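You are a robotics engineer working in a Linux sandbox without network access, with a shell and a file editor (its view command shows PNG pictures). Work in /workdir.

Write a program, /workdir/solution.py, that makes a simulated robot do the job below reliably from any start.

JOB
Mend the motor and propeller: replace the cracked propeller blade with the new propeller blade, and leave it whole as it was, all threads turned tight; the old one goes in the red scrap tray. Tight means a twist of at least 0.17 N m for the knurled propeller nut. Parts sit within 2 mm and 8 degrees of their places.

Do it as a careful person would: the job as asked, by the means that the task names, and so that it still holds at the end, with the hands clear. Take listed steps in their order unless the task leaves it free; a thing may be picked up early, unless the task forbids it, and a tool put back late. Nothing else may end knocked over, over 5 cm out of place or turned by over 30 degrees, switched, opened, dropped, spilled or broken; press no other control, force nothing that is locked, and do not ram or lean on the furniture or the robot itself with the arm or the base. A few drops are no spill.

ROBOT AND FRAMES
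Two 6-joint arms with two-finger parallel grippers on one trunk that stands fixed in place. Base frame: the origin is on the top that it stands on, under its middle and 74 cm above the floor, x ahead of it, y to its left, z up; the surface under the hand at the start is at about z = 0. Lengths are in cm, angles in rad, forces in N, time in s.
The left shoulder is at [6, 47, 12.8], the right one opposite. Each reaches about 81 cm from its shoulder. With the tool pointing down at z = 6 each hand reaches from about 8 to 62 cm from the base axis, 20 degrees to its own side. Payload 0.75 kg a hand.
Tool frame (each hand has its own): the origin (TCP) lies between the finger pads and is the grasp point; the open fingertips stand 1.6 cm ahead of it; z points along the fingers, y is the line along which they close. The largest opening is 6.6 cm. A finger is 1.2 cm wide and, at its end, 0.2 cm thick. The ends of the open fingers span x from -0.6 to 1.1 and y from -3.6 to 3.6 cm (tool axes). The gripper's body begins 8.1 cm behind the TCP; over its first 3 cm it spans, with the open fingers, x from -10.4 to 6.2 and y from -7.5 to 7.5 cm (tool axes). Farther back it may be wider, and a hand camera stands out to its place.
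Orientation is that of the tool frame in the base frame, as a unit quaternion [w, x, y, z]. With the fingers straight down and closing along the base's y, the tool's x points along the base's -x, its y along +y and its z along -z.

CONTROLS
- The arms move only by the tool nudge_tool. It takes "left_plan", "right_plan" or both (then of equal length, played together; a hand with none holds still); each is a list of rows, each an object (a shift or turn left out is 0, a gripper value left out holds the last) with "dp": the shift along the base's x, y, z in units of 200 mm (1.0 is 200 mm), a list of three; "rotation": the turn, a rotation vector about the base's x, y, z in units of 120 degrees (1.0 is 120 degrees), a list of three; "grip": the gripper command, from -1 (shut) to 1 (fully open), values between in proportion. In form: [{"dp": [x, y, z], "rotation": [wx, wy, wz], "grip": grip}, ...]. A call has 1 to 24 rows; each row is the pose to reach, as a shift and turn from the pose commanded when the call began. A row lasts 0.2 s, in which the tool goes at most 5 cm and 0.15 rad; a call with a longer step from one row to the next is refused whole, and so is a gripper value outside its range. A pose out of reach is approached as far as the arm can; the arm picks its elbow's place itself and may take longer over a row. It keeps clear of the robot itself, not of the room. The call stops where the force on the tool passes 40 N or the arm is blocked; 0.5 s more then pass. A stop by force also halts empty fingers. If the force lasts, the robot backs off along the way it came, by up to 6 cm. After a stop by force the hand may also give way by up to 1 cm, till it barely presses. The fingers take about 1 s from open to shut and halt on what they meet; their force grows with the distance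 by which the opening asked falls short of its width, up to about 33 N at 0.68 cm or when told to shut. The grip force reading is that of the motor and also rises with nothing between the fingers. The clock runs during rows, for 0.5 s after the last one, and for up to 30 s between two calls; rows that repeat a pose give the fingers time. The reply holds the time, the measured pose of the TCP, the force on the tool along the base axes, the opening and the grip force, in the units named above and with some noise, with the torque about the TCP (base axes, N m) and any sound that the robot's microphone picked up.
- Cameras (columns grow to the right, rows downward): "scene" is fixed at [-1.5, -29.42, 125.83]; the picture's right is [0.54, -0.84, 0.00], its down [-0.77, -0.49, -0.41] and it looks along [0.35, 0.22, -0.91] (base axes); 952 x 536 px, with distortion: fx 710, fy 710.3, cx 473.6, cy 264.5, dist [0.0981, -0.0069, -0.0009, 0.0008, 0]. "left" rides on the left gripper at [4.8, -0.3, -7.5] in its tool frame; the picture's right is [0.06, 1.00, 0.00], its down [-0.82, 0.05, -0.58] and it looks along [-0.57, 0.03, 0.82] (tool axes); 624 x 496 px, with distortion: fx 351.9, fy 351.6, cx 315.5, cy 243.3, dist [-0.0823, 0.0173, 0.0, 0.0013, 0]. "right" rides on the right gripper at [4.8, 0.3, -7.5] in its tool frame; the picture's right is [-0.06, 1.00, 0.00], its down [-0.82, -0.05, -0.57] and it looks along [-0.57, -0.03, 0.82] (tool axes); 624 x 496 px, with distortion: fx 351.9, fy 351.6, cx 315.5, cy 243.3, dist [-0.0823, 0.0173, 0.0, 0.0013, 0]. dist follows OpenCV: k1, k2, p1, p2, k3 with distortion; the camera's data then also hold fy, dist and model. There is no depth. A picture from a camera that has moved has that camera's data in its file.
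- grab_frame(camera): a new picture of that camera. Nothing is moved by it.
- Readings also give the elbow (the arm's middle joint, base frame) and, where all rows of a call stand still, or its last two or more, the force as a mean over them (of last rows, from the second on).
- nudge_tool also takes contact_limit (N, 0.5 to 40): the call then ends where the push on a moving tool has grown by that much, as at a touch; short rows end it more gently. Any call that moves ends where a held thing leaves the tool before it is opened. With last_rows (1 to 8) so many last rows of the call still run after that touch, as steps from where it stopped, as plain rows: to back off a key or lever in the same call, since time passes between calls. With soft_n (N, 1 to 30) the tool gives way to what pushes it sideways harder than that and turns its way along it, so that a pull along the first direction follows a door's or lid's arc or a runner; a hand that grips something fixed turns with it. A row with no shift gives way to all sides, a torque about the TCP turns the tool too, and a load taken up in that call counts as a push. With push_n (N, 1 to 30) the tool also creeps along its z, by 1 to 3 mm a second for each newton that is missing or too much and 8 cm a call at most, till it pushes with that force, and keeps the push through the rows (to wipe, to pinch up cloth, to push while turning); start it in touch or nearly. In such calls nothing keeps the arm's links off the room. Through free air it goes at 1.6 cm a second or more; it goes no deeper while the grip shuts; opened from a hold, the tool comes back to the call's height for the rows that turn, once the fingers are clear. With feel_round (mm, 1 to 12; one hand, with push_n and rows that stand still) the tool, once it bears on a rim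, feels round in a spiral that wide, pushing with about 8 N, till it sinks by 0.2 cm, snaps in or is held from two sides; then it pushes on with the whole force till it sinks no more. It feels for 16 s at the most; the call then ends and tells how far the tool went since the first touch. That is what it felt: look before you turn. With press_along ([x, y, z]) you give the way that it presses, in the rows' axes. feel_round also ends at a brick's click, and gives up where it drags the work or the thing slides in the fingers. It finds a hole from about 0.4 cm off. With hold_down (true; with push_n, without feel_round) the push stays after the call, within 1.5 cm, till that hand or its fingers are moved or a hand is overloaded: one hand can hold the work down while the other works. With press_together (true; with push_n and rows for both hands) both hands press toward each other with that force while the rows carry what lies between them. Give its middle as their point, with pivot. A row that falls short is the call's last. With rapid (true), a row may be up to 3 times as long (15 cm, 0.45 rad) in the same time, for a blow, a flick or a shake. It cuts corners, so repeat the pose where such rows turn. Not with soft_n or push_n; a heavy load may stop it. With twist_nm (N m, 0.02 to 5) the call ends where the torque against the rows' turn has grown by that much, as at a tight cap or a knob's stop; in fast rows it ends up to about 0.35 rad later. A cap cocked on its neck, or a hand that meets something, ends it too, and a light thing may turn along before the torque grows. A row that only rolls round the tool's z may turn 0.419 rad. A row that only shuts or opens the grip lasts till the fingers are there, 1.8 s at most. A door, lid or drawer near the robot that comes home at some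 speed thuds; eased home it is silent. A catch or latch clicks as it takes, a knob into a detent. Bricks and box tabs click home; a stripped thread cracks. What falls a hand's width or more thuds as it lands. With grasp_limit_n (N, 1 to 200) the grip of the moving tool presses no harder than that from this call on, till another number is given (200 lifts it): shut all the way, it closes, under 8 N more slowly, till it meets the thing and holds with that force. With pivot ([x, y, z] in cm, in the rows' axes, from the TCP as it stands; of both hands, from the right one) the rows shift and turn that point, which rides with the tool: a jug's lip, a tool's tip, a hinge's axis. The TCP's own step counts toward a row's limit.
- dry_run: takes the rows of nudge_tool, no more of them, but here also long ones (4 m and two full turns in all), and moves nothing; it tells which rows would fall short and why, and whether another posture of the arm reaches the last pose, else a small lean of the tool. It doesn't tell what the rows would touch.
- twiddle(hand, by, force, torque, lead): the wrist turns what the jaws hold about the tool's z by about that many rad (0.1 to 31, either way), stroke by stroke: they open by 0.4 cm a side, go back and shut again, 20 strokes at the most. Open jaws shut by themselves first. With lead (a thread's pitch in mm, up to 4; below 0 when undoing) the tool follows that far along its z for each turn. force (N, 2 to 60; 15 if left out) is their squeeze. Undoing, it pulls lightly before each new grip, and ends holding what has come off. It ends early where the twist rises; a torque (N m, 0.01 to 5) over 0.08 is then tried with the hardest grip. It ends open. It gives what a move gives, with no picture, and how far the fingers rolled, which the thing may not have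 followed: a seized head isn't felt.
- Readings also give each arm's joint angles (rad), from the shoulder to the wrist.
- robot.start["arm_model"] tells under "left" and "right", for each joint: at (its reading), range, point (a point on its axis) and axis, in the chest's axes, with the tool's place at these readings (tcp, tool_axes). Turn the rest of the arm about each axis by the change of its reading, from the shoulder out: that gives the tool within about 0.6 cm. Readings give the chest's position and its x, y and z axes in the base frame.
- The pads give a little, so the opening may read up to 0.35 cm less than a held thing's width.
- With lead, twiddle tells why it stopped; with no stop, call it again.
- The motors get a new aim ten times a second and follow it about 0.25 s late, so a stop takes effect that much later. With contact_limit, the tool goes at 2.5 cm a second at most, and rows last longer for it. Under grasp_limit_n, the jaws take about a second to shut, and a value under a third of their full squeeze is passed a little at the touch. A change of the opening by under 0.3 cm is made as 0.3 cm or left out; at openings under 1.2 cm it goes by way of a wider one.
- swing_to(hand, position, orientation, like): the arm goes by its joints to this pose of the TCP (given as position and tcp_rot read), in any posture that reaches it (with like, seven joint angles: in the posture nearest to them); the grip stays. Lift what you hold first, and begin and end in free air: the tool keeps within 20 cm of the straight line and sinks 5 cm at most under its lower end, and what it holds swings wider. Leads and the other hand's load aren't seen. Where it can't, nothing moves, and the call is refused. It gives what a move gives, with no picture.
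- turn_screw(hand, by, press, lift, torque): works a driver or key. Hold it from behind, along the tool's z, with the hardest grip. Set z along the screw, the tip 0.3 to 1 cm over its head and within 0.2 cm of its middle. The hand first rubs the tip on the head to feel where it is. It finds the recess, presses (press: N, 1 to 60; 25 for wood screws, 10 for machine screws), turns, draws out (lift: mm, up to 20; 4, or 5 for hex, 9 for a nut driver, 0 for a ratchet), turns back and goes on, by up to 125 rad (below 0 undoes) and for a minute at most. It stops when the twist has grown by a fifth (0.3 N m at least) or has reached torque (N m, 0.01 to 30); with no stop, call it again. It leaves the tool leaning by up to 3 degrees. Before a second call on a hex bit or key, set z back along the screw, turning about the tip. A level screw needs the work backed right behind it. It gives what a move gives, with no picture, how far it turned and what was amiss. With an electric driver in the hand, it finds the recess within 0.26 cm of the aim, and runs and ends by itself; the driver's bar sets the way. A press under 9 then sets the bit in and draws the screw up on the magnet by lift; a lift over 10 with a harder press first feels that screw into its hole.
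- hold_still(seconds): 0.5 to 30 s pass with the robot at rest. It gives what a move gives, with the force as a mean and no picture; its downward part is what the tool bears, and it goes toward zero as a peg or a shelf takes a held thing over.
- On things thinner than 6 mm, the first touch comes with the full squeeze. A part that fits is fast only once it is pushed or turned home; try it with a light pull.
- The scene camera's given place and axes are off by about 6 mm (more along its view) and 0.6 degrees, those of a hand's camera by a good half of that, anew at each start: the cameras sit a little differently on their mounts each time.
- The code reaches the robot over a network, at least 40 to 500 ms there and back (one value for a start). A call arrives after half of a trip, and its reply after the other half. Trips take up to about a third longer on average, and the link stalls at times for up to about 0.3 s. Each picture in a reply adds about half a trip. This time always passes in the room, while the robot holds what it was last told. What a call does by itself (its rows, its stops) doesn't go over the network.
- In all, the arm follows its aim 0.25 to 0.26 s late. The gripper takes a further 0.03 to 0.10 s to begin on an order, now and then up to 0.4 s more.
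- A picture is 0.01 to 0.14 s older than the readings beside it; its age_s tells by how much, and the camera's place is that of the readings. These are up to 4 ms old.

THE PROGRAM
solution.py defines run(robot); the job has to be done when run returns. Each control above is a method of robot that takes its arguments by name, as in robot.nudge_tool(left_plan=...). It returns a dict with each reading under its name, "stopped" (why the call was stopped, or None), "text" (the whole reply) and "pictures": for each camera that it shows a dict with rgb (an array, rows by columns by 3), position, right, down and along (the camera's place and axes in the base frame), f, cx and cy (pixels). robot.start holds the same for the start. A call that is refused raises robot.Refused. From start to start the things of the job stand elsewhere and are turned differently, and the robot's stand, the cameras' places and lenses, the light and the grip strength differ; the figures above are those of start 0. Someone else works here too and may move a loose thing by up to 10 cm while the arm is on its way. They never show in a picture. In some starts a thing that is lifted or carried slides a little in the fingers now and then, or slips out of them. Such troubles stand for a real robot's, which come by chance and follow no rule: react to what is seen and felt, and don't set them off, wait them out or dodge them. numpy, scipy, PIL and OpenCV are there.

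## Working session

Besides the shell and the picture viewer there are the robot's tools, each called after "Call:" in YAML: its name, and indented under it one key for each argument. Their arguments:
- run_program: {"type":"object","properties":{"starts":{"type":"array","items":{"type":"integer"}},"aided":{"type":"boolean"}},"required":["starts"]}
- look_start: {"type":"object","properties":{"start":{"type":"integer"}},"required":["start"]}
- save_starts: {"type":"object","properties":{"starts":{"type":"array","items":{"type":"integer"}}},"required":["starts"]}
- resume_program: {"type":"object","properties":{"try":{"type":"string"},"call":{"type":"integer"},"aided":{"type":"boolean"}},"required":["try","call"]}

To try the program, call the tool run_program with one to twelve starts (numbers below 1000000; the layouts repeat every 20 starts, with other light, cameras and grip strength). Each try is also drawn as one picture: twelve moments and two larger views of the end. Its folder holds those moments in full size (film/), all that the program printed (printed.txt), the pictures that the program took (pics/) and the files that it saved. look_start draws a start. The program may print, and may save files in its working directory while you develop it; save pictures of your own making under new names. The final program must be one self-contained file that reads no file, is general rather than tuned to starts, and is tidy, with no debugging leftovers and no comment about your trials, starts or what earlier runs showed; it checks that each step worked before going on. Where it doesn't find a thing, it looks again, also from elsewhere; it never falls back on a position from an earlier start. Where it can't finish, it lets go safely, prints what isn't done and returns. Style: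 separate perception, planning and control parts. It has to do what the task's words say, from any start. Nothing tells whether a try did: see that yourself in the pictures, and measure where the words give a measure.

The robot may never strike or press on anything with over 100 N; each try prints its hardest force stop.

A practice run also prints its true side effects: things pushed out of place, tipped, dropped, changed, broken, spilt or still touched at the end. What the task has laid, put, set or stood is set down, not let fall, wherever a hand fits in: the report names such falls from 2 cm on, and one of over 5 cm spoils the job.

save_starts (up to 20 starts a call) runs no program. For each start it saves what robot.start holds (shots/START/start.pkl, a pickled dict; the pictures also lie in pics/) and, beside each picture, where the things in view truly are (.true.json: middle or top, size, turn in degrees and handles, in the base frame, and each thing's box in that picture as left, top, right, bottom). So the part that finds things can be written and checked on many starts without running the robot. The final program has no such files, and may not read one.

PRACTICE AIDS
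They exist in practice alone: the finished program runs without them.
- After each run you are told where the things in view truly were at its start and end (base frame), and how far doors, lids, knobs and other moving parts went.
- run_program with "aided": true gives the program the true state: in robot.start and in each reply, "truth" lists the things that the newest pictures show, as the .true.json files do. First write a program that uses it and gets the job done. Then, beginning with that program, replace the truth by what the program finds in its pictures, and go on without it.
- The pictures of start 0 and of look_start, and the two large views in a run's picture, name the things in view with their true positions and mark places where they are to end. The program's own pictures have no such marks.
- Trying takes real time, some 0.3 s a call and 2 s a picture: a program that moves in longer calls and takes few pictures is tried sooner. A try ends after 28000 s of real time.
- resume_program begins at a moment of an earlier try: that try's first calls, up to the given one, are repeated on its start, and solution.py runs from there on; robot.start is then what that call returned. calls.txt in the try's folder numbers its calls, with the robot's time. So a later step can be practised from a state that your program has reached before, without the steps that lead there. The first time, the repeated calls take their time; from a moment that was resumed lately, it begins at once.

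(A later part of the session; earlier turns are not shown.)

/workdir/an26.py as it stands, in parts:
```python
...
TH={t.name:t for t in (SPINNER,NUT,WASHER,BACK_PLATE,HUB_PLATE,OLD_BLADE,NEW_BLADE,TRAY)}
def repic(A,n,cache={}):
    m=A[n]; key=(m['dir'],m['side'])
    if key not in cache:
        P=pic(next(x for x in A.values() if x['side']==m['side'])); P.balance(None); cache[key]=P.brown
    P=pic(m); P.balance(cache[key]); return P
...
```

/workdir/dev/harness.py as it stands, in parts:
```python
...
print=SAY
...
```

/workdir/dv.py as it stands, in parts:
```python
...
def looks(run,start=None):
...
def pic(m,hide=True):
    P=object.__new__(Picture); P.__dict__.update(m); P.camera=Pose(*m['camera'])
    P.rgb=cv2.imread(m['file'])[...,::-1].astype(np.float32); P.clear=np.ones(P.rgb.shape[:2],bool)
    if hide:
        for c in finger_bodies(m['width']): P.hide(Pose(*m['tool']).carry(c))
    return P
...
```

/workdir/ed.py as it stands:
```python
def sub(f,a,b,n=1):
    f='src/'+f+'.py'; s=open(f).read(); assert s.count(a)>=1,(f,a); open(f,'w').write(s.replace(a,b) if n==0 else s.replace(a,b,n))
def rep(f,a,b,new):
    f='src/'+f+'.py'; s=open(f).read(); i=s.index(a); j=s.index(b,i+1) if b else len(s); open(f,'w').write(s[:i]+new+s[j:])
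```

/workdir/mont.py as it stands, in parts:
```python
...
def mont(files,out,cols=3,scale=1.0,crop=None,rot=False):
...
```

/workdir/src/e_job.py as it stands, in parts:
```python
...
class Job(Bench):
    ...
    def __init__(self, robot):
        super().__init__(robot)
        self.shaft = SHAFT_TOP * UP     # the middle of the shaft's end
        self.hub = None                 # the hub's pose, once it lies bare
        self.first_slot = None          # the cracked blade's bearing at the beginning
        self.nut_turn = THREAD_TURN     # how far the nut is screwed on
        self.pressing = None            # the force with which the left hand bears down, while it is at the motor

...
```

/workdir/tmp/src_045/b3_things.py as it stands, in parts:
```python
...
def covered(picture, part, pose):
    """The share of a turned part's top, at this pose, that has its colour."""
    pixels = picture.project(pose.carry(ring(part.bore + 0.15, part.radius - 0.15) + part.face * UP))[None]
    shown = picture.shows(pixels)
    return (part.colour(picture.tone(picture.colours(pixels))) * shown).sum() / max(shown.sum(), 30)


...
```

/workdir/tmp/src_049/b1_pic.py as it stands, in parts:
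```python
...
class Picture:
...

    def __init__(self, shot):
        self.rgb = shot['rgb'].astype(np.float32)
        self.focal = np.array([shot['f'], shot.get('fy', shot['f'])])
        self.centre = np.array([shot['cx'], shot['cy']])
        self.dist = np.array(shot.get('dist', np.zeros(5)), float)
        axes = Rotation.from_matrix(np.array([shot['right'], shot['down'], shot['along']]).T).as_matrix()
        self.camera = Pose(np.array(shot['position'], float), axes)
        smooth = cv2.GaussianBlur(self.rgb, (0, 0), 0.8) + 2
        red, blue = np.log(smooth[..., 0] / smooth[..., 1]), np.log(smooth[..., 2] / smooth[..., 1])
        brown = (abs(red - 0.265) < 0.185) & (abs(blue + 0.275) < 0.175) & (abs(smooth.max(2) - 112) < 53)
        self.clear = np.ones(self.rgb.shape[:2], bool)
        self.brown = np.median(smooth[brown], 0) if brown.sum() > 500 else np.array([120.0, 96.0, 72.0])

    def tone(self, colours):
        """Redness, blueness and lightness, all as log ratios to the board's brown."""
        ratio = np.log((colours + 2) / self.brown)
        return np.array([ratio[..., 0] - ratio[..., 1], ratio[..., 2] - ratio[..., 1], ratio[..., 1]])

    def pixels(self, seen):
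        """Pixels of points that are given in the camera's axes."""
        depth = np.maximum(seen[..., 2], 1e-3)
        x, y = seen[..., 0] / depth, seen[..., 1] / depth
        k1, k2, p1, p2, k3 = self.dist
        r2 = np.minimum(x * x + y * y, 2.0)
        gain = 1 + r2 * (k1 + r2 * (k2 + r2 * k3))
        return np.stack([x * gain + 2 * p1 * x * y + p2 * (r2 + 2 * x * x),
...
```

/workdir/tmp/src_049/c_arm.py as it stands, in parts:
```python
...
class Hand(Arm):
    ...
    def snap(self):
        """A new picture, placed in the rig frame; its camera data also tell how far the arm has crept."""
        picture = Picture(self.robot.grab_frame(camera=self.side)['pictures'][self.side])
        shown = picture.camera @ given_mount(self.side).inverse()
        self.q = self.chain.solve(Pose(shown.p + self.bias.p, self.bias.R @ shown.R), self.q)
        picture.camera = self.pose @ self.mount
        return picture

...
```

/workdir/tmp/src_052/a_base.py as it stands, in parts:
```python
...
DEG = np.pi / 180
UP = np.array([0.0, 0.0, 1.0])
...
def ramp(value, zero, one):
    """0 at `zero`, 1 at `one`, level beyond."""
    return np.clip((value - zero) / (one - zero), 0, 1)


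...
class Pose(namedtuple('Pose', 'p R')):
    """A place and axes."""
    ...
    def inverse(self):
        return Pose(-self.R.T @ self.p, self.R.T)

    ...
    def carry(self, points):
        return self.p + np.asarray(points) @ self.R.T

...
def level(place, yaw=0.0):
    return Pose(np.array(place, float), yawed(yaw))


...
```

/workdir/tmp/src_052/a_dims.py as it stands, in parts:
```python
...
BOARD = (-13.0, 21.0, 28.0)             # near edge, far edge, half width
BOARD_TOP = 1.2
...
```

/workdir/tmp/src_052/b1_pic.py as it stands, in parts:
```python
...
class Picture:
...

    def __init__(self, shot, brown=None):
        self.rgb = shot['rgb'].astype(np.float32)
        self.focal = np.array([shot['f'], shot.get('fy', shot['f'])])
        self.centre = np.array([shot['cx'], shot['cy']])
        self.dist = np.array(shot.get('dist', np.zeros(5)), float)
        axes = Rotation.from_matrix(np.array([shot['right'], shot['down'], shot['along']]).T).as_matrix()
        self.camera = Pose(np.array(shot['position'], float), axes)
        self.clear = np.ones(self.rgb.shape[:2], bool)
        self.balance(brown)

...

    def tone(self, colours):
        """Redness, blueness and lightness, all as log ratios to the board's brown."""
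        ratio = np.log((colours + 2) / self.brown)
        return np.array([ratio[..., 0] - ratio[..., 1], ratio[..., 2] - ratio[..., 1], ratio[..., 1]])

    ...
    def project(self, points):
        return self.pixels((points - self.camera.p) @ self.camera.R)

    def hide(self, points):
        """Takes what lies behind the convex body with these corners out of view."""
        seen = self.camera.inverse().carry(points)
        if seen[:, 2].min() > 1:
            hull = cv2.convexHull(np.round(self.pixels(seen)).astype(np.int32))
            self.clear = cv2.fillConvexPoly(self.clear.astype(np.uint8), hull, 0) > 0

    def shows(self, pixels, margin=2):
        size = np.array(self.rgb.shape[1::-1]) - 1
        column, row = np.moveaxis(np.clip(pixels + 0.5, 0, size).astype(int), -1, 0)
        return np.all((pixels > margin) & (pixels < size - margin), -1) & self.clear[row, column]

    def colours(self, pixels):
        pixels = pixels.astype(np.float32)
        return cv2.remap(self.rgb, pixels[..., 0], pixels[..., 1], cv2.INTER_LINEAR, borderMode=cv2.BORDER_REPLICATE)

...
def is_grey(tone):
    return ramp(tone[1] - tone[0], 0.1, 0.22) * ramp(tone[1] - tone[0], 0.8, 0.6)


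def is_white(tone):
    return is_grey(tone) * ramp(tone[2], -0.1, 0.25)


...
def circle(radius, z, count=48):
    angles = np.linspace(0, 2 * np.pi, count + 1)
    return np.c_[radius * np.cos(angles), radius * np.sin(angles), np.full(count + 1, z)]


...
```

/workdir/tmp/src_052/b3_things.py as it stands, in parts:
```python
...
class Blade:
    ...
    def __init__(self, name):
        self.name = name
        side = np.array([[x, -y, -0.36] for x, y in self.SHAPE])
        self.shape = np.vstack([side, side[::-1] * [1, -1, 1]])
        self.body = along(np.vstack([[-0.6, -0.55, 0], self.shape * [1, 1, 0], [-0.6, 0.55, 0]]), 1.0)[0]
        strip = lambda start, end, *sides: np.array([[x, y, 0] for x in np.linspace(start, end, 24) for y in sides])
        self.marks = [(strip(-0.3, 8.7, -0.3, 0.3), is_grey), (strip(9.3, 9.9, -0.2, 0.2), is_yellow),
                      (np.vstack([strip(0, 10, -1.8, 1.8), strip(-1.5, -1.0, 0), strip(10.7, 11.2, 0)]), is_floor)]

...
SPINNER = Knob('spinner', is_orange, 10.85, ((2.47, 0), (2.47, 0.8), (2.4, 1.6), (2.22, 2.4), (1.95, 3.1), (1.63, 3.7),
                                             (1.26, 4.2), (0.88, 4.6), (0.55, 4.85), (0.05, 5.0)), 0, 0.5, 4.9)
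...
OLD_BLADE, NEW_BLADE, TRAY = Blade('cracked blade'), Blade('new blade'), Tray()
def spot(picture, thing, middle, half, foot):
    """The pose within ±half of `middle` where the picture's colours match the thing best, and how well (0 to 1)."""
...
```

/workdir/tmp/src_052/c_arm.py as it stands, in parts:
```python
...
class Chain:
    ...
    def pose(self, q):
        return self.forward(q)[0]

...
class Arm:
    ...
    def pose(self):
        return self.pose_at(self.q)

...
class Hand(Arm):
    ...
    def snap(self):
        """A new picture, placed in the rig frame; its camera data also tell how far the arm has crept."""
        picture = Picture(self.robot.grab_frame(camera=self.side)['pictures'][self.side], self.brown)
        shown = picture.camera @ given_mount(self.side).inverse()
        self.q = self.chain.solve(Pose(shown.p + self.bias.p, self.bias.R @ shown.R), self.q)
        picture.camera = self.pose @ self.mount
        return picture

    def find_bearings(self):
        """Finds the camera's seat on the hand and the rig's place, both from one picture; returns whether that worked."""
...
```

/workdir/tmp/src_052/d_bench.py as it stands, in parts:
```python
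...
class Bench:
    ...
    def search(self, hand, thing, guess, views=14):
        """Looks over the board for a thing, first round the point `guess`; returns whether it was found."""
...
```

View /workdir/tmp/m.png

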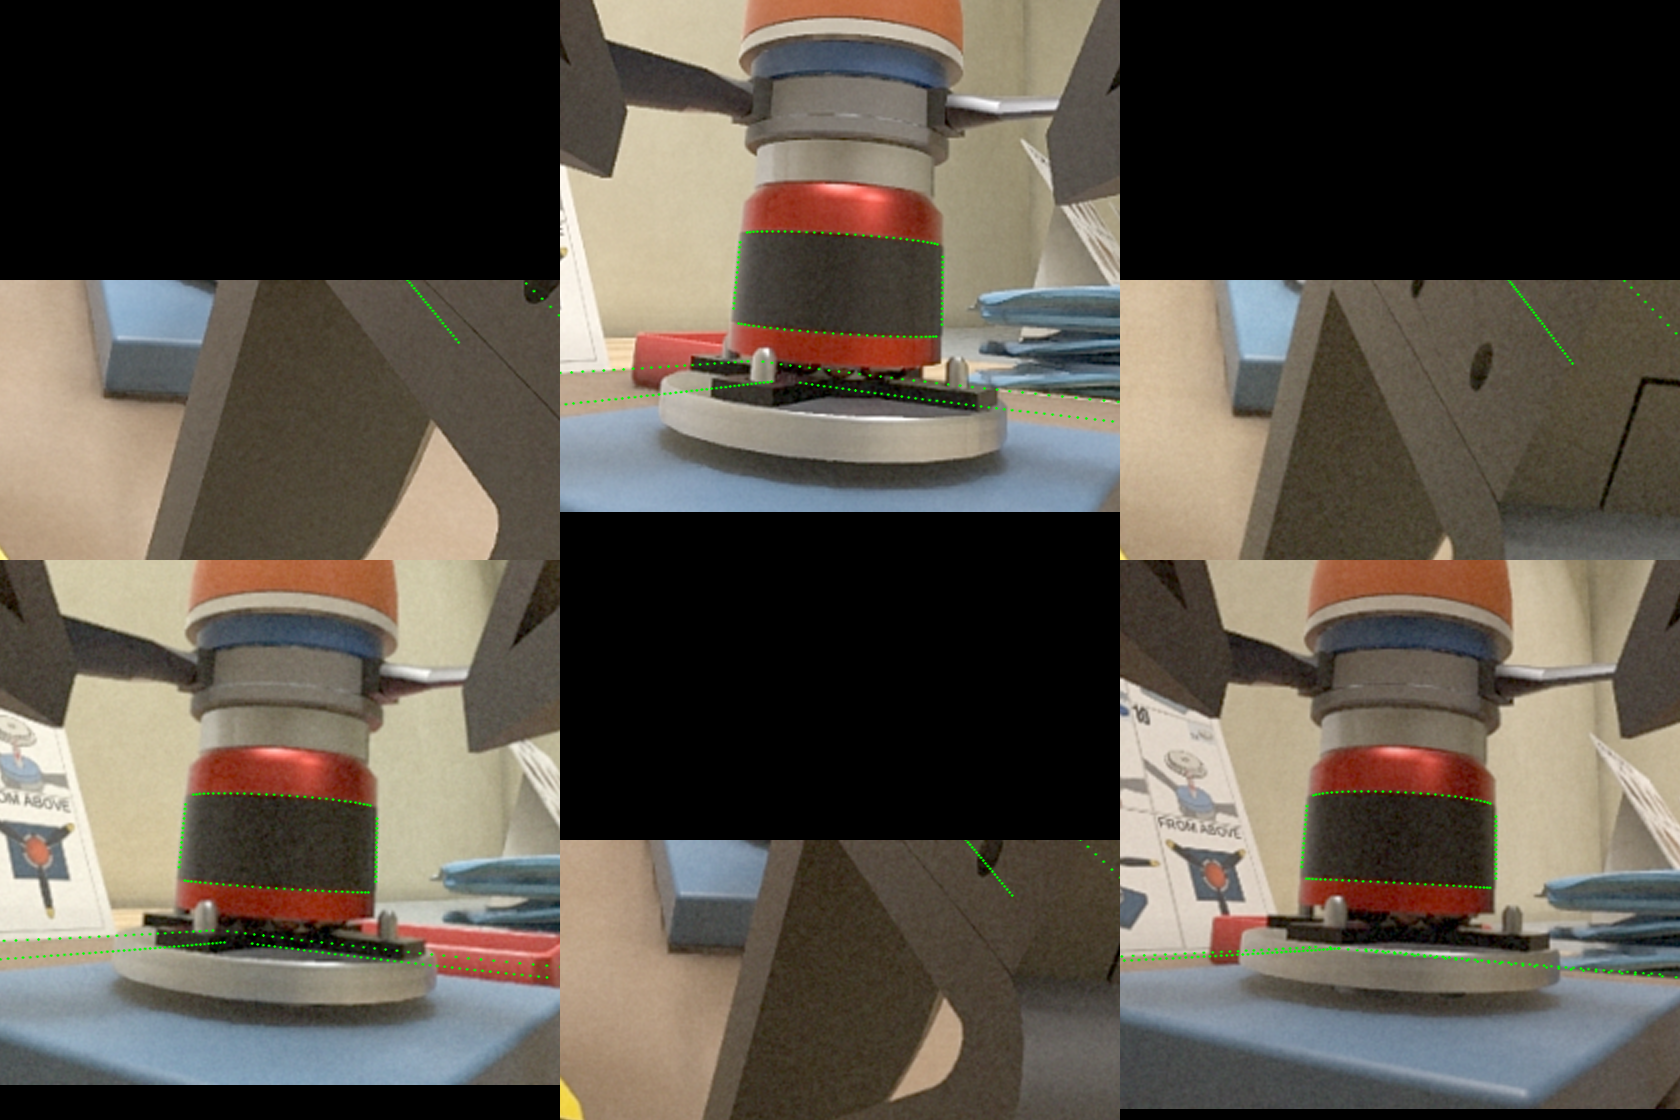

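```bash
cd /workdir && grep -n -A1 -E "spot (new|spinner)" runs/052_start100/log.txt runs/052_start107/log.txt runs/052_start40/log.txt runs/052_start105/log.txt | grep -v "^--" | cut -d/ -f2- | cut -c1-130; cat v.py an26.py
```

```text
052_start100/log.txt:8:     spot new blade 0.58 [ 8.57 23.14  2.07]
052_start100/log.txt-9-   14 see new blade 3 (array([ 8.6 , 22.77,  2.07]), -90)
052_start100/log.txt:10:     spot new blade 0.37 [ 9.6  23.27  2.07]
052_start100/log.txt-11-   16 see new blade 1 None
052_start100/log.txt:12:     spot new blade 0.53 [ 8.85 23.02  2.07]
052_start100/log.txt-13-   18 see new blade 3 (array([ 8.64, 22.83,  2.07]), -90)
052_start100/log.txt:14:     spot new blade 0.4 [ 8.64 23.33  2.07]
052_start100/log.txt-15-   20 see new blade 1 None
052_start100/log.txt:16:     spot new blade 0.55 [ 8.89 22.83  2.07]
052_start100/log.txt-17-   22 see new blade 3 (array([ 8.61, 23.07,  2.07]), -90)
052_start100/log.txt:19:     spot new blade 0.42 [ 9.36 23.57  2.07]
052_start100/log.txt-20-   25 see new blade 1 (array([ 8.94, 23.08,  2.07]), -93)
052_start100/log.txt:26:     spot new blade 0.72 [-10.28   8.18   2.07]
052_start100/log.txt-27-   53 see new blade 3 (array([-10.41,   8.49,   2.08]), 46)
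052_start107/log.txt:150:     spot spinner 0.49 [ -6.28 -22.79   1.2 ]
052_start107/log.txt-151-   622 see spinner 3 (array([ -5.79, -23.1 ,   1.2 ]), 0)
052_start40/log.txt:148:     spot spinner 0.1 [ -6.22 -24.21   1.2 ]
052_start40/log.txt-149-   689 see spinner 3 None
052_start105/log.txt:9:     spot new blade 0.6 [ 8.87 22.88  2.07]
052_start105/log.txt-10-   18 see new blade 1 (array([ 8.58, 22.89,  2.08]), -90)
052_start105/log.txt:16:     spot new blade 0.73 [-10.81   7.46   2.07]
052_start105/log.txt-17-   51 see new blade 1 (array([-10.68,   7.84,   2.08]), 46)
exec(open('/workdir/dv.py').read())
import argparse
a=argparse.ArgumentParser();a.add_argument('run');a.add_argument('n',nargs='+');a.add_argument('-c',type=int,default=3);a.add_argument('-s',type=float,default=.7);a.add_argument('--crop');a.add_argument('-t',type=int)
a=a.parse_args()
ns=range(*map(int,a.n[0].split('-'))) if '-' in a.n[0] else list(map(int,a.n))
view(a.run,ns,a.t,a.c,a.s,[int(x) for x in a.crop.split(',')] if a.crop else None)
exec(open('dv.py').read())
import re
TH={t.name:t for t in (SPINNER,NUT,WASHER,BACK_PLATE,HUB_PLATE,OLD_BLADE,NEW_BLADE,TRAY)}
def repic(A,n,cache={}):
    m=A[n]; key=(m['dir'],m['side'])
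    if key not in cache:
        P=pic(next(x for x in A.values() if x['side']==m['side'])); P.balance(None); cache[key]=P.brown
    P=pic(m); P.balance(cache[key]); return P
if __name__=='__main__':
  res={}
  for d in sorted(glob.glob('runs/049_start*')):
    st=int(d.split('start')[1]); A=looks('049',st); last={}
    for l in open(d+'/log.txt'):
        m=re.match(r'\s+(\d+) see ([a-z ]+) (\d+) (.*)',l)
        if not m: continue
        n,t,half=int(m[1]),TH[m[2]],int(m[3])
        if m[4]!='None': last[t]=np.array(eval(re.search(r'\[.*\]',m[4])[0]))
        elif half>3 or t not in last: continue
        p=last[t]; sc=[]
        for P in (pic(A[n]),repic(A,n)): sc.append(float(spot(P,t,p,1,p[2]-t.origin)[0]))
        res.setdefault(t.name,[]).append((round(sc[1],2),round(sc[0],2),st,n))
  for k,v in res.items(): print(k,len(v),'median',np.median([x[:2] for x in v],0),'worst new',sorted(v)[:5],'worst old',sorted(v,key=lambda x:x[1])[:3])
```

```bash
cd /workdir && cat > an38.py <<'E'
from an26 import *
ims=[]
for run,st,n,t,p in (('052',100,14,NEW_BLADE,[8.6,22.8,2.07]),('052',100,16,NEW_BLADE,[8.6,22.8,2.07]),('052',105,18,NEW_BLADE,[8.6,22.8,2.07]),('052',107,622,SPINNER,[-5.8,-23.1,1.2]),('052',40,689,SPINNER,[-6,-23,1.2]),('052',40,691,SPINNER,[-6,-23,1.2])):
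    A=looks(run,st); P=pic(A[n]); pose=level(p,-90*DEG if t is NEW_BLADE else 0)
    im=P.rgb[...,::-1].astype(np.uint8).copy()
    o=[]
    for pts,col in t.marks:
        w=pose.carry(pts)+(t.face-t.origin)*UP; px=P.project(w)[None]; T=P.tone(P.colours(px)); v=col(T)[0]; sh=P.shows(px)[0]
        o.append((round(float(v[sh].mean()),2),round(sh.mean(),2),np.median(T[:,0,sh],1)))
        for u,s,vv in zip(px[0],sh,v):
            if s: cv2.circle(im,tuple(u.astype(int)),1,(0,255,0) if vv>.5 else (255,0,255),-1)
    print(st,n,P.brown,o); ims.append(im)
mont(ims,'tmp/m.png',3)
E
python3 an38.py
```

```text
100 14 [138.81 105.55  79.48] [(0.75, np.float64(1.0), array([-0.09,  0.13, -1.04], dtype=float32)), (1.0, np.float64(1.0), array([-0.  , -1.43,  0.59], dtype=float32)), (0.79, np.float64(0.95), array([ 0.08, -0.11, -0.31], dtype=float32))]
100 16 [132.58 100.81  75.91] [(0.39, np.float64(1.0), array([-0.05,  0.08, -1.2 ], dtype=float32)), (1.0, np.float64(1.0), array([-0.01, -1.36,  0.54], dtype=float32)), (0.69, np.float64(0.91), array([ 0.1 , -0.1 , -0.29], dtype=float32))]
105 18 [114.52  87.36  60.05] [(0.57, np.float64(1.0), array([-0.13,  0.06, -1.29], dtype=float32)), (1.0, np.float64(1.0), array([-0.06, -1.43,  0.6 ], dtype=float32)), (0.94, np.float64(0.91), array([ 0.02, -0.06, -0.29], dtype=float32))]
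107 622 [127.7  101.48  72.16] [(0.74, np.float64(1.0), array([ 0.68, -0.57, -0.64], dtype=float32)), (0.7, np.float64(0.93), array([ 0.01, -0.02, -0.22], dtype=float32))]
40 689 [113.45 100.64  84.1 ] [(0.17, np.float64(1.0), array([ 0.  ,  0.  , -0.28], dtype=float32)), (0.73, np.float64(1.0), array([ 0.01, -0.02, -0.35], dtype=float32))]
40 691 [119.1  105.65  88.28] [(0.21, np.float64(1.0), array([ 0.  ,  0.01, -0.12], dtype=float32)), (0.75, np.float64(1.0), array([ 0.  , -0.  , -0.09], dtype=float32))]
```

View /workdir/tmp/m.png

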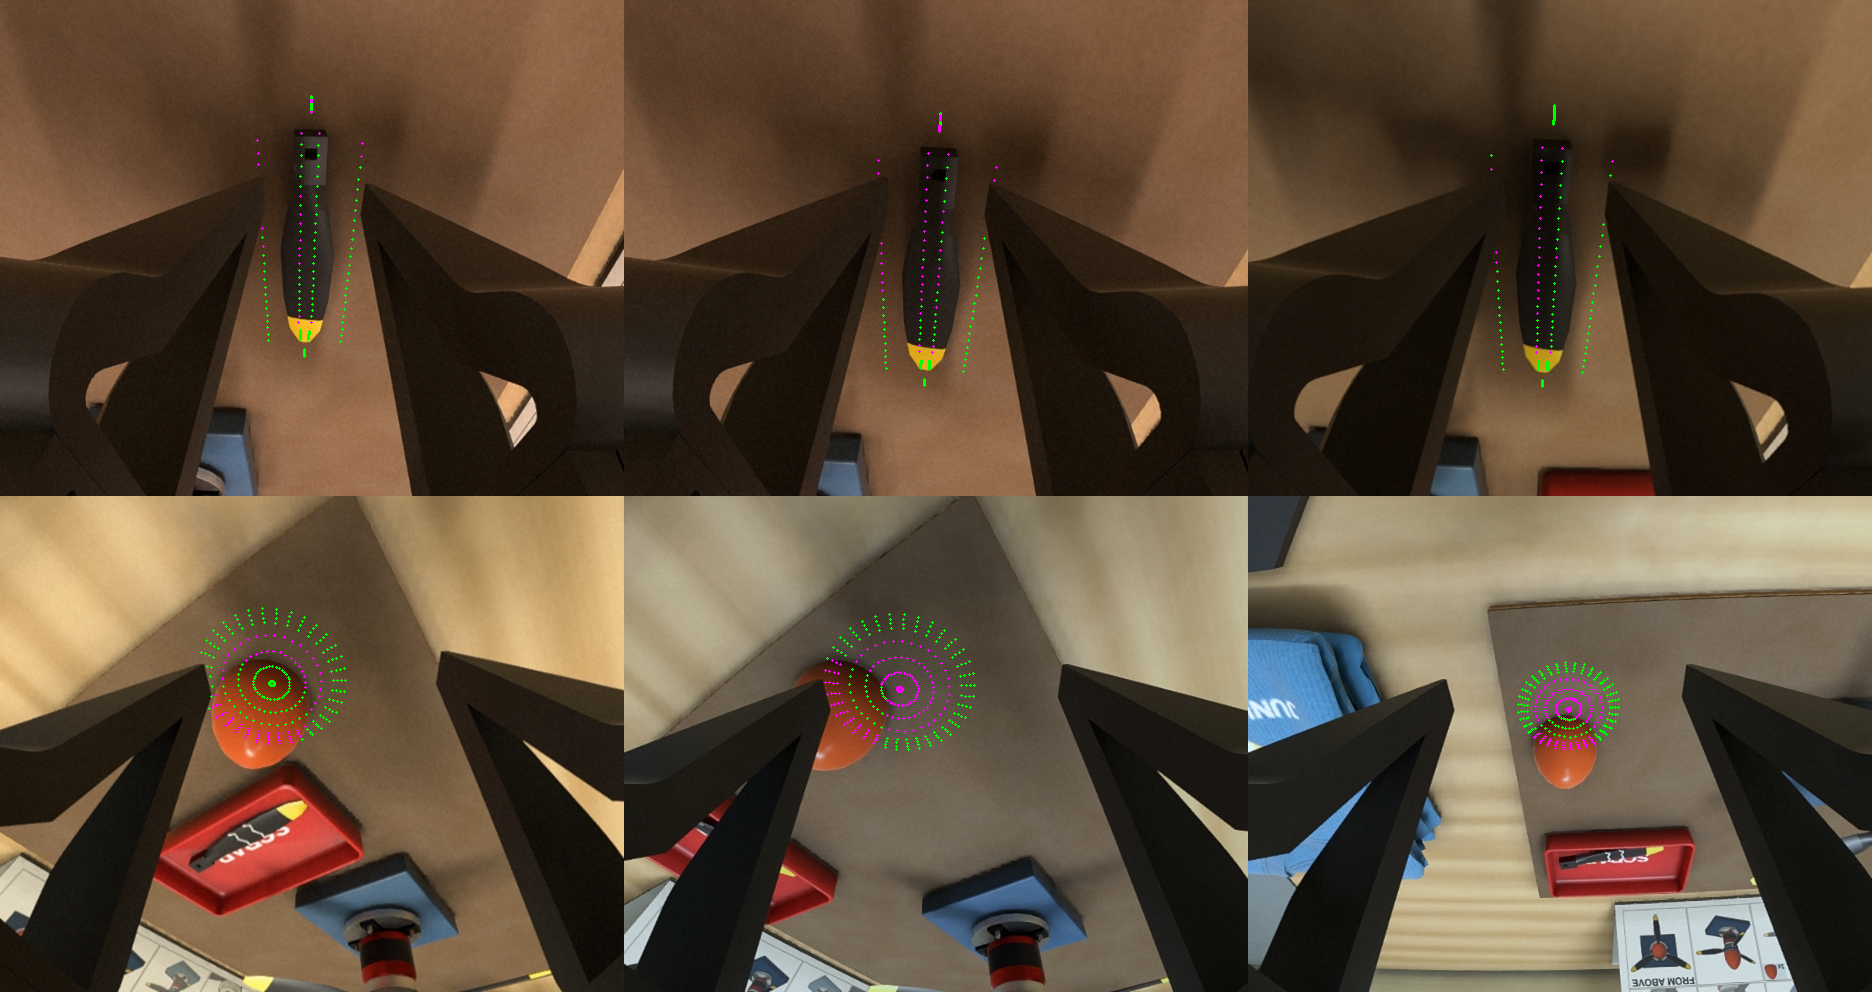

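```bash
cd /workdir && python3 - <<'E'
from ed import *
sub('b1_pic','''def is_white(tone):''','''def is_black(tone):
    """A blade's dark grey, which loses its hue in deep shade."""
    return np.maximum(is_grey(tone), ramp(tone[2], -0.8, -1.1) * ramp(tone[1] - tone[0], -0.1, 0.05))


def is_white(tone):''')
sub('b3_things',"(strip(-0.3, 8.7, -0.3, 0.3), is_grey)","(strip(-0.3, 8.7, -0.3, 0.3), is_black)")
E
cat > an39.py <<'E'
from an26 import *
from multiprocessing import Pool
def one(d):
    run,st=d[5:8],int(d.split('start')[1]); A=looks(run,st); last={}; res=[]
    for l in open(d+'/log.txt'):
        m=re.match(r'\s+(\d+) see ([a-z ]+) (\d+) (.*)',l)
        if not m or (len(sys.argv)>2 and sys.argv[2] not in m[2]): continue
        n,t,half=int(m[1]),TH[m[2]],int(m[3])
        if m[4]!='None': last[t]=np.array(eval(re.search(r'\[.*\]',m[4])[0]))
        elif half>3 or t not in last: continue
        p=last[t]; s,q=spot(repic(A,n),t,p,1,p[2]-t.origin)
        res.append((t.name,round(float(s),2),run,st,n,round(float(np.linalg.norm(q.p-p)),2) if q else 9))
    return res
if __name__=='__main__':
    R=sum(Pool(4).map(one,sorted(sum((glob.glob(f'runs/{r}_start*') for r in sys.argv[1].split(',')),[]))),[])
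    for k in {r[0] for r in R}:
        v=[r[1:] for r in R if r[0]==k]; print(k,len(v),'median',np.median([x[0] for x in v]),'worst',sorted(v)[:7],'far',sorted(v,key=lambda x:-x[-1])[:3])
E
nproc; time python3 an39.py 050,052 blade
```

```text
2
new blade 194 median 0.92 worst [(0.0, '050', 40, 52, 0.9), (0.0, '050', 59, 14, 0.9), (0.52, '052', 103, 342, 0.35), (0.63, '052', 103, 344, 0.25), (0.79, '052', 100, 16, 0.35), (0.8, '052', 100, 25, 0.5), (0.81, '052', 100, 20, 0.5)] far [(0.89, '050', 40, 54, 1.12), (0.0, '050', 40, 52, 0.9), (0.0, '050', 59, 14, 0.9)]
cracked blade 1 median 0.74 worst [(0.74, '052', 59, 327, 0.79)] far [(0.74, '052', 59, 327, 0.79)]
real	1m43.405s
user	3m13.646s
sys	0m2.260s
```

```bash
cd /workdir && grep -E "^ +34[0-9] see" runs/052_start103/log.txt; python3 - <<'E'
from an26 import *
A=looks('052',103)
for n in (342,344):
    p=np.array([-16.9,-13.7,0.87])
    for P in (pic(A[n]),repic(A,n)): print(P.brown,spot(P,NEW_BLADE,p,1.5,0)[0])
for n,m in list(A.items())[:6]: print(n,m['side'],m['brown'])
E
```

```text
   342 see new blade 3 (array([-16.78, -13.69,   0.88]), -90)
   344 see new blade 1 (array([-16.76, -13.67,   0.89]), -90)
[105.49  82.    58.22] 0.9513455
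[162.37 131.6   90.61] 0.5135835
[108.2   84.11  59.72] 0.90949386
[159.6  129.35  89.06] 0.57906
3 left [119.18  91.21  66.37]
6 right [94.28 73.29 52.03]
7 right [100.25  77.93  55.33]
10 left [104.57  80.03  58.24]
14 left [136.78 104.68  76.18]
17 left [137.75 105.42  76.71]
```

```bash
cd /workdir && python3 - <<'E'
from ed import *
rep('b1_pic','    def __init__(self, shot, brown=None):','    def tone(self','''    def __init__(self, shot):
        self.rgb = shot['rgb'].astype(np.float32)
        self.focal = np.array([shot['f'], shot.get('fy', shot['f'])])
        self.centre = np.array([shot['cx'], shot['cy']])
        self.dist = np.array(shot.get('dist', np.zeros(5)), float)
        axes = Rotation.from_matrix(np.array([shot['right'], shot['down'], shot['along']]).T).as_matrix()
        self.camera = Pose(np.array(shot['position'], float), axes)
        self.clear = np.ones(self.rgb.shape[:2], bool)
        self.brown = np.array([120.0, 92.0, 69.0])

    def balance(self, known):
        """Finds the board's brown; where the camera has shown it before, only its brightness is taken anew."""
        if known is not None:
            self.brown = known
        smooth = cv2.GaussianBlur(self.rgb, (0, 0), 0.8)
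        red, blue, light = self.tone(smooth)
        if known is None:
            board = (np.hypot(red, blue) < 0.2) & (abs(light) < 0.4)
        else:
            top = np.stack(np.meshgrid(np.arange(BOARD[0] + 1, BOARD[1]), np.arange(1 - BOARD[2], BOARD[2]), [BOARD_TOP]), -1)
            board = (np.hypot(red, blue) < 0.07) & (abs(light) < 0.5) & self.covered(top.reshape(-1, 3))
        if board.sum() > 2000:
            self.brown = np.median(smooth[board] + 2, 0) if known is None else known * np.exp(np.median(light[board]))

''')
rep('b1_pic','    def hide(self, points):','    def shows(','''    def covered(self, points):
        """The pixels that the convex body with these corners takes up."""
        seen, mask = self.camera.inverse().carry(points), np.zeros(self.clear.shape, np.uint8)
        pixels = np.round(self.pixels(seen[seen[:, 2] > 1])).astype(np.int32)
        return cv2.fillConvexPoly(mask, cv2.convexHull(pixels), 1) > 0 if len(pixels) else mask > 0

    def hide(self, points):
        self.clear = self.clear & ~self.covered(points)

''')
sub('c_arm',"['pictures'][self.side], self.brown)","['pictures'][self.side])")
sub('c_arm','''        picture.camera = self.pose @ self.mount
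        return picture
''','''        picture.camera = self.pose @ self.mount
        picture.balance(self.brown)
        return picture
''')
E
cat > an40.py <<'E'
from an26 import *
for run,st in (('052',103),('052',100),('052',40)):
    A=looks(run,st); o=[]
    for n,m in A.items():
        P=repic(A,n); o.append(round(float(np.log(P.brown[1]/m['brown'][1])),2))
    print(st,[(n,x) for n,x in zip(A,o) if abs(x)>0.06])
E
python3 an40.py; time python3 an39.py 052
```

```text
103 [(6, -0.07), (51, -0.24), (53, -0.11), (116, -0.09), (201, -0.08), (344, -0.09), (456, -0.09), (560, -0.08)]
100 [(10, -0.07), (14, -0.16), (16, -0.18), (18, -0.18), (20, -0.19), (22, -0.15), (25, -0.19), (299, 0.11)]
40 [(54, -0.13)]
washer 25 median 0.98 worst [(0.87, '052', 59, 229, 0.08), (0.97, '052', 106, 519, 0.1), (0.97, '052', 107, 451, 0.11), (0.98, '052', 40, 498, 0.1), (0.98, '052', 59, 491, 0.1), (0.98, '052', 59, 494, 0.11), (0.98, '052', 100, 512, 0.11)] far [(0.98, '052', 100, 512, 0.11), (0.98, '052', 101, 502, 0.11), (0.97, '052', 107, 451, 0.11)]
spinner 28 median 0.96 worst [(0.68, '052', 107, 622, 1.39), (0.76, '052', 40, 691, 0.75), (0.9, '052', 107, 624, 0.36), (0.94, '052', 59, 726, 0.26), (0.94, '052', 59, 728, 0.01), (0.94, '052', 59, 730, 0.01), (0.94, '052', 104, 668, 0.01)] far [(0.68, '052', 107, 622, 1.39), (0.76, '052', 40, 691, 0.75), (0.9, '052', 107, 624, 0.36)]
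cracked blade 1 median 0.74 worst [(0.74, '052', 59, 327, 0.79)] far [(0.74, '052', 59, 327, 0.79)]
nut 25 median 0.96 worst [(0.73, '052', 105, 516, 0.06), (0.77, '052', 103, 560, 0.06), (0.83, '052', 100, 576, 0.06), (0.84, '052', 102, 509, 0.06), (0.85, '052', 101, 564, 0.06), (0.88, '052', 51, 572, 0.06), (0.88, '052', 105, 514, 0.06)] far [(0.92, '052', 40, 562, 0.16), (0.97, '052', 100, 574, 0.06), (0.83, '052', 100, 576, 0.06)]
back plate 24 median 0.92 worst [(0.88, '052', 103, 456, 0.0), (0.88, '052', 105, 429, 0.0), (0.89, '052', 51, 473, 0.0), (0.9, '052', 67, 445, 0.0), (0.9, '052', 101, 452, 0.0), (0.9, '052', 106, 470, 0.0), (0.91, '052', 40, 452, 0.0)] far [(0.93, '052', 100, 469, 0.0), (0.91, '052', 100, 471, 0.0), (0.92, '052', 101, 450, 0.0)]
hub plate 24 median 0.94 worst [(0.89, '052', 101, 401, 0.12), (0.89, '052', 105, 377, 0.17), (0.92, '052', 59, 396, 0.17), (0.93, '052', 67, 395, 0.17), (0.93, '052', 107, 368, 0.17), (0.94, '052', 51, 419, 0.17), (0.94, '052', 67, 393, 0.17)] far [(0.95, '052', 100, 417, 0.17), (0.95, '052', 100, 420, 0.17), (0.95, '052', 101, 403, 0.17)]
scrap tray 13 median 0.96 worst [(0.84, '052', 51, 324, 0.56), (0.91, '052', 105, 7, 0.25), (0.92, '052', 101, 7, 0.56), (0.93, '052', 104, 7, 0.5), (0.95, '052', 107, 7, 0.35), (0.96, '052', 51, 7, 0.56), (0.96, '052', 102, 7, 0.35)] far [(0.92, '052', 101, 7, 0.56), (0.96, '052', 51, 7, 0.56), (0.84, '052', 51, 324, 0.56)]
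new blade 97 median 0.92 worst [(0.8, '052', 100, 16, 0.35), (0.82, '052', 100, 20, 0.5), (0.82, '052', 100, 25, 0.5), (0.82, '052', 103, 53, 0.5), (0.83, '052', 105, 18, 0.5), (0.85, '052', 100, 55, 0.35), (0.85, '052', 105, 51, 0.35)] far [(0.91, '052', 59, 342, 0.75), (0.86, '052', 106, 46, 0.71), (0.88, '052', 100, 18, 0.56)]
real	0m59.538s
user	1m54.077s
sys	0m1.648s
```

```bash
cd /workdir && cat > fin.sh <<'E'
#!/bin/bash
cat src/[a-z]*.py > solution.py && python3 -c "import solution" && wc solution.py
E
chmod +x fin.sh && ./fin.sh && python3 - <<'E'
import ast,re
s=open('/workdir/solution.py').read(); t=ast.parse(s)
names=set()
for n in ast.walk(t):
    if isinstance(n,(ast.FunctionDef,ast.ClassDef)): names.add(n.name)
    if isinstance(n,ast.Name) and isinstance(n.ctx,ast.Store): names.add(n.id)
    if isinstance(n,ast.Attribute) and isinstance(n.ctx,ast.Store): names.add(n.attr)
print([n for n in names if len(re.findall(r'\b'+n+r'\b',s))<2])
print(max(len(l) for l in s.split('\n')), sum(len(l)>125 for l in s.split('\n')))
E
python3 -m pyflakes solution.py 2>&1 | head; grep -n "truth\|open(" solution.py; rm -rf tmp/src_053; cp -r src tmp/src_053
```

```text
 1817  9835 86545 solution.py
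['__matmul__']
132 12
python3.13: No module named pyflakes
```

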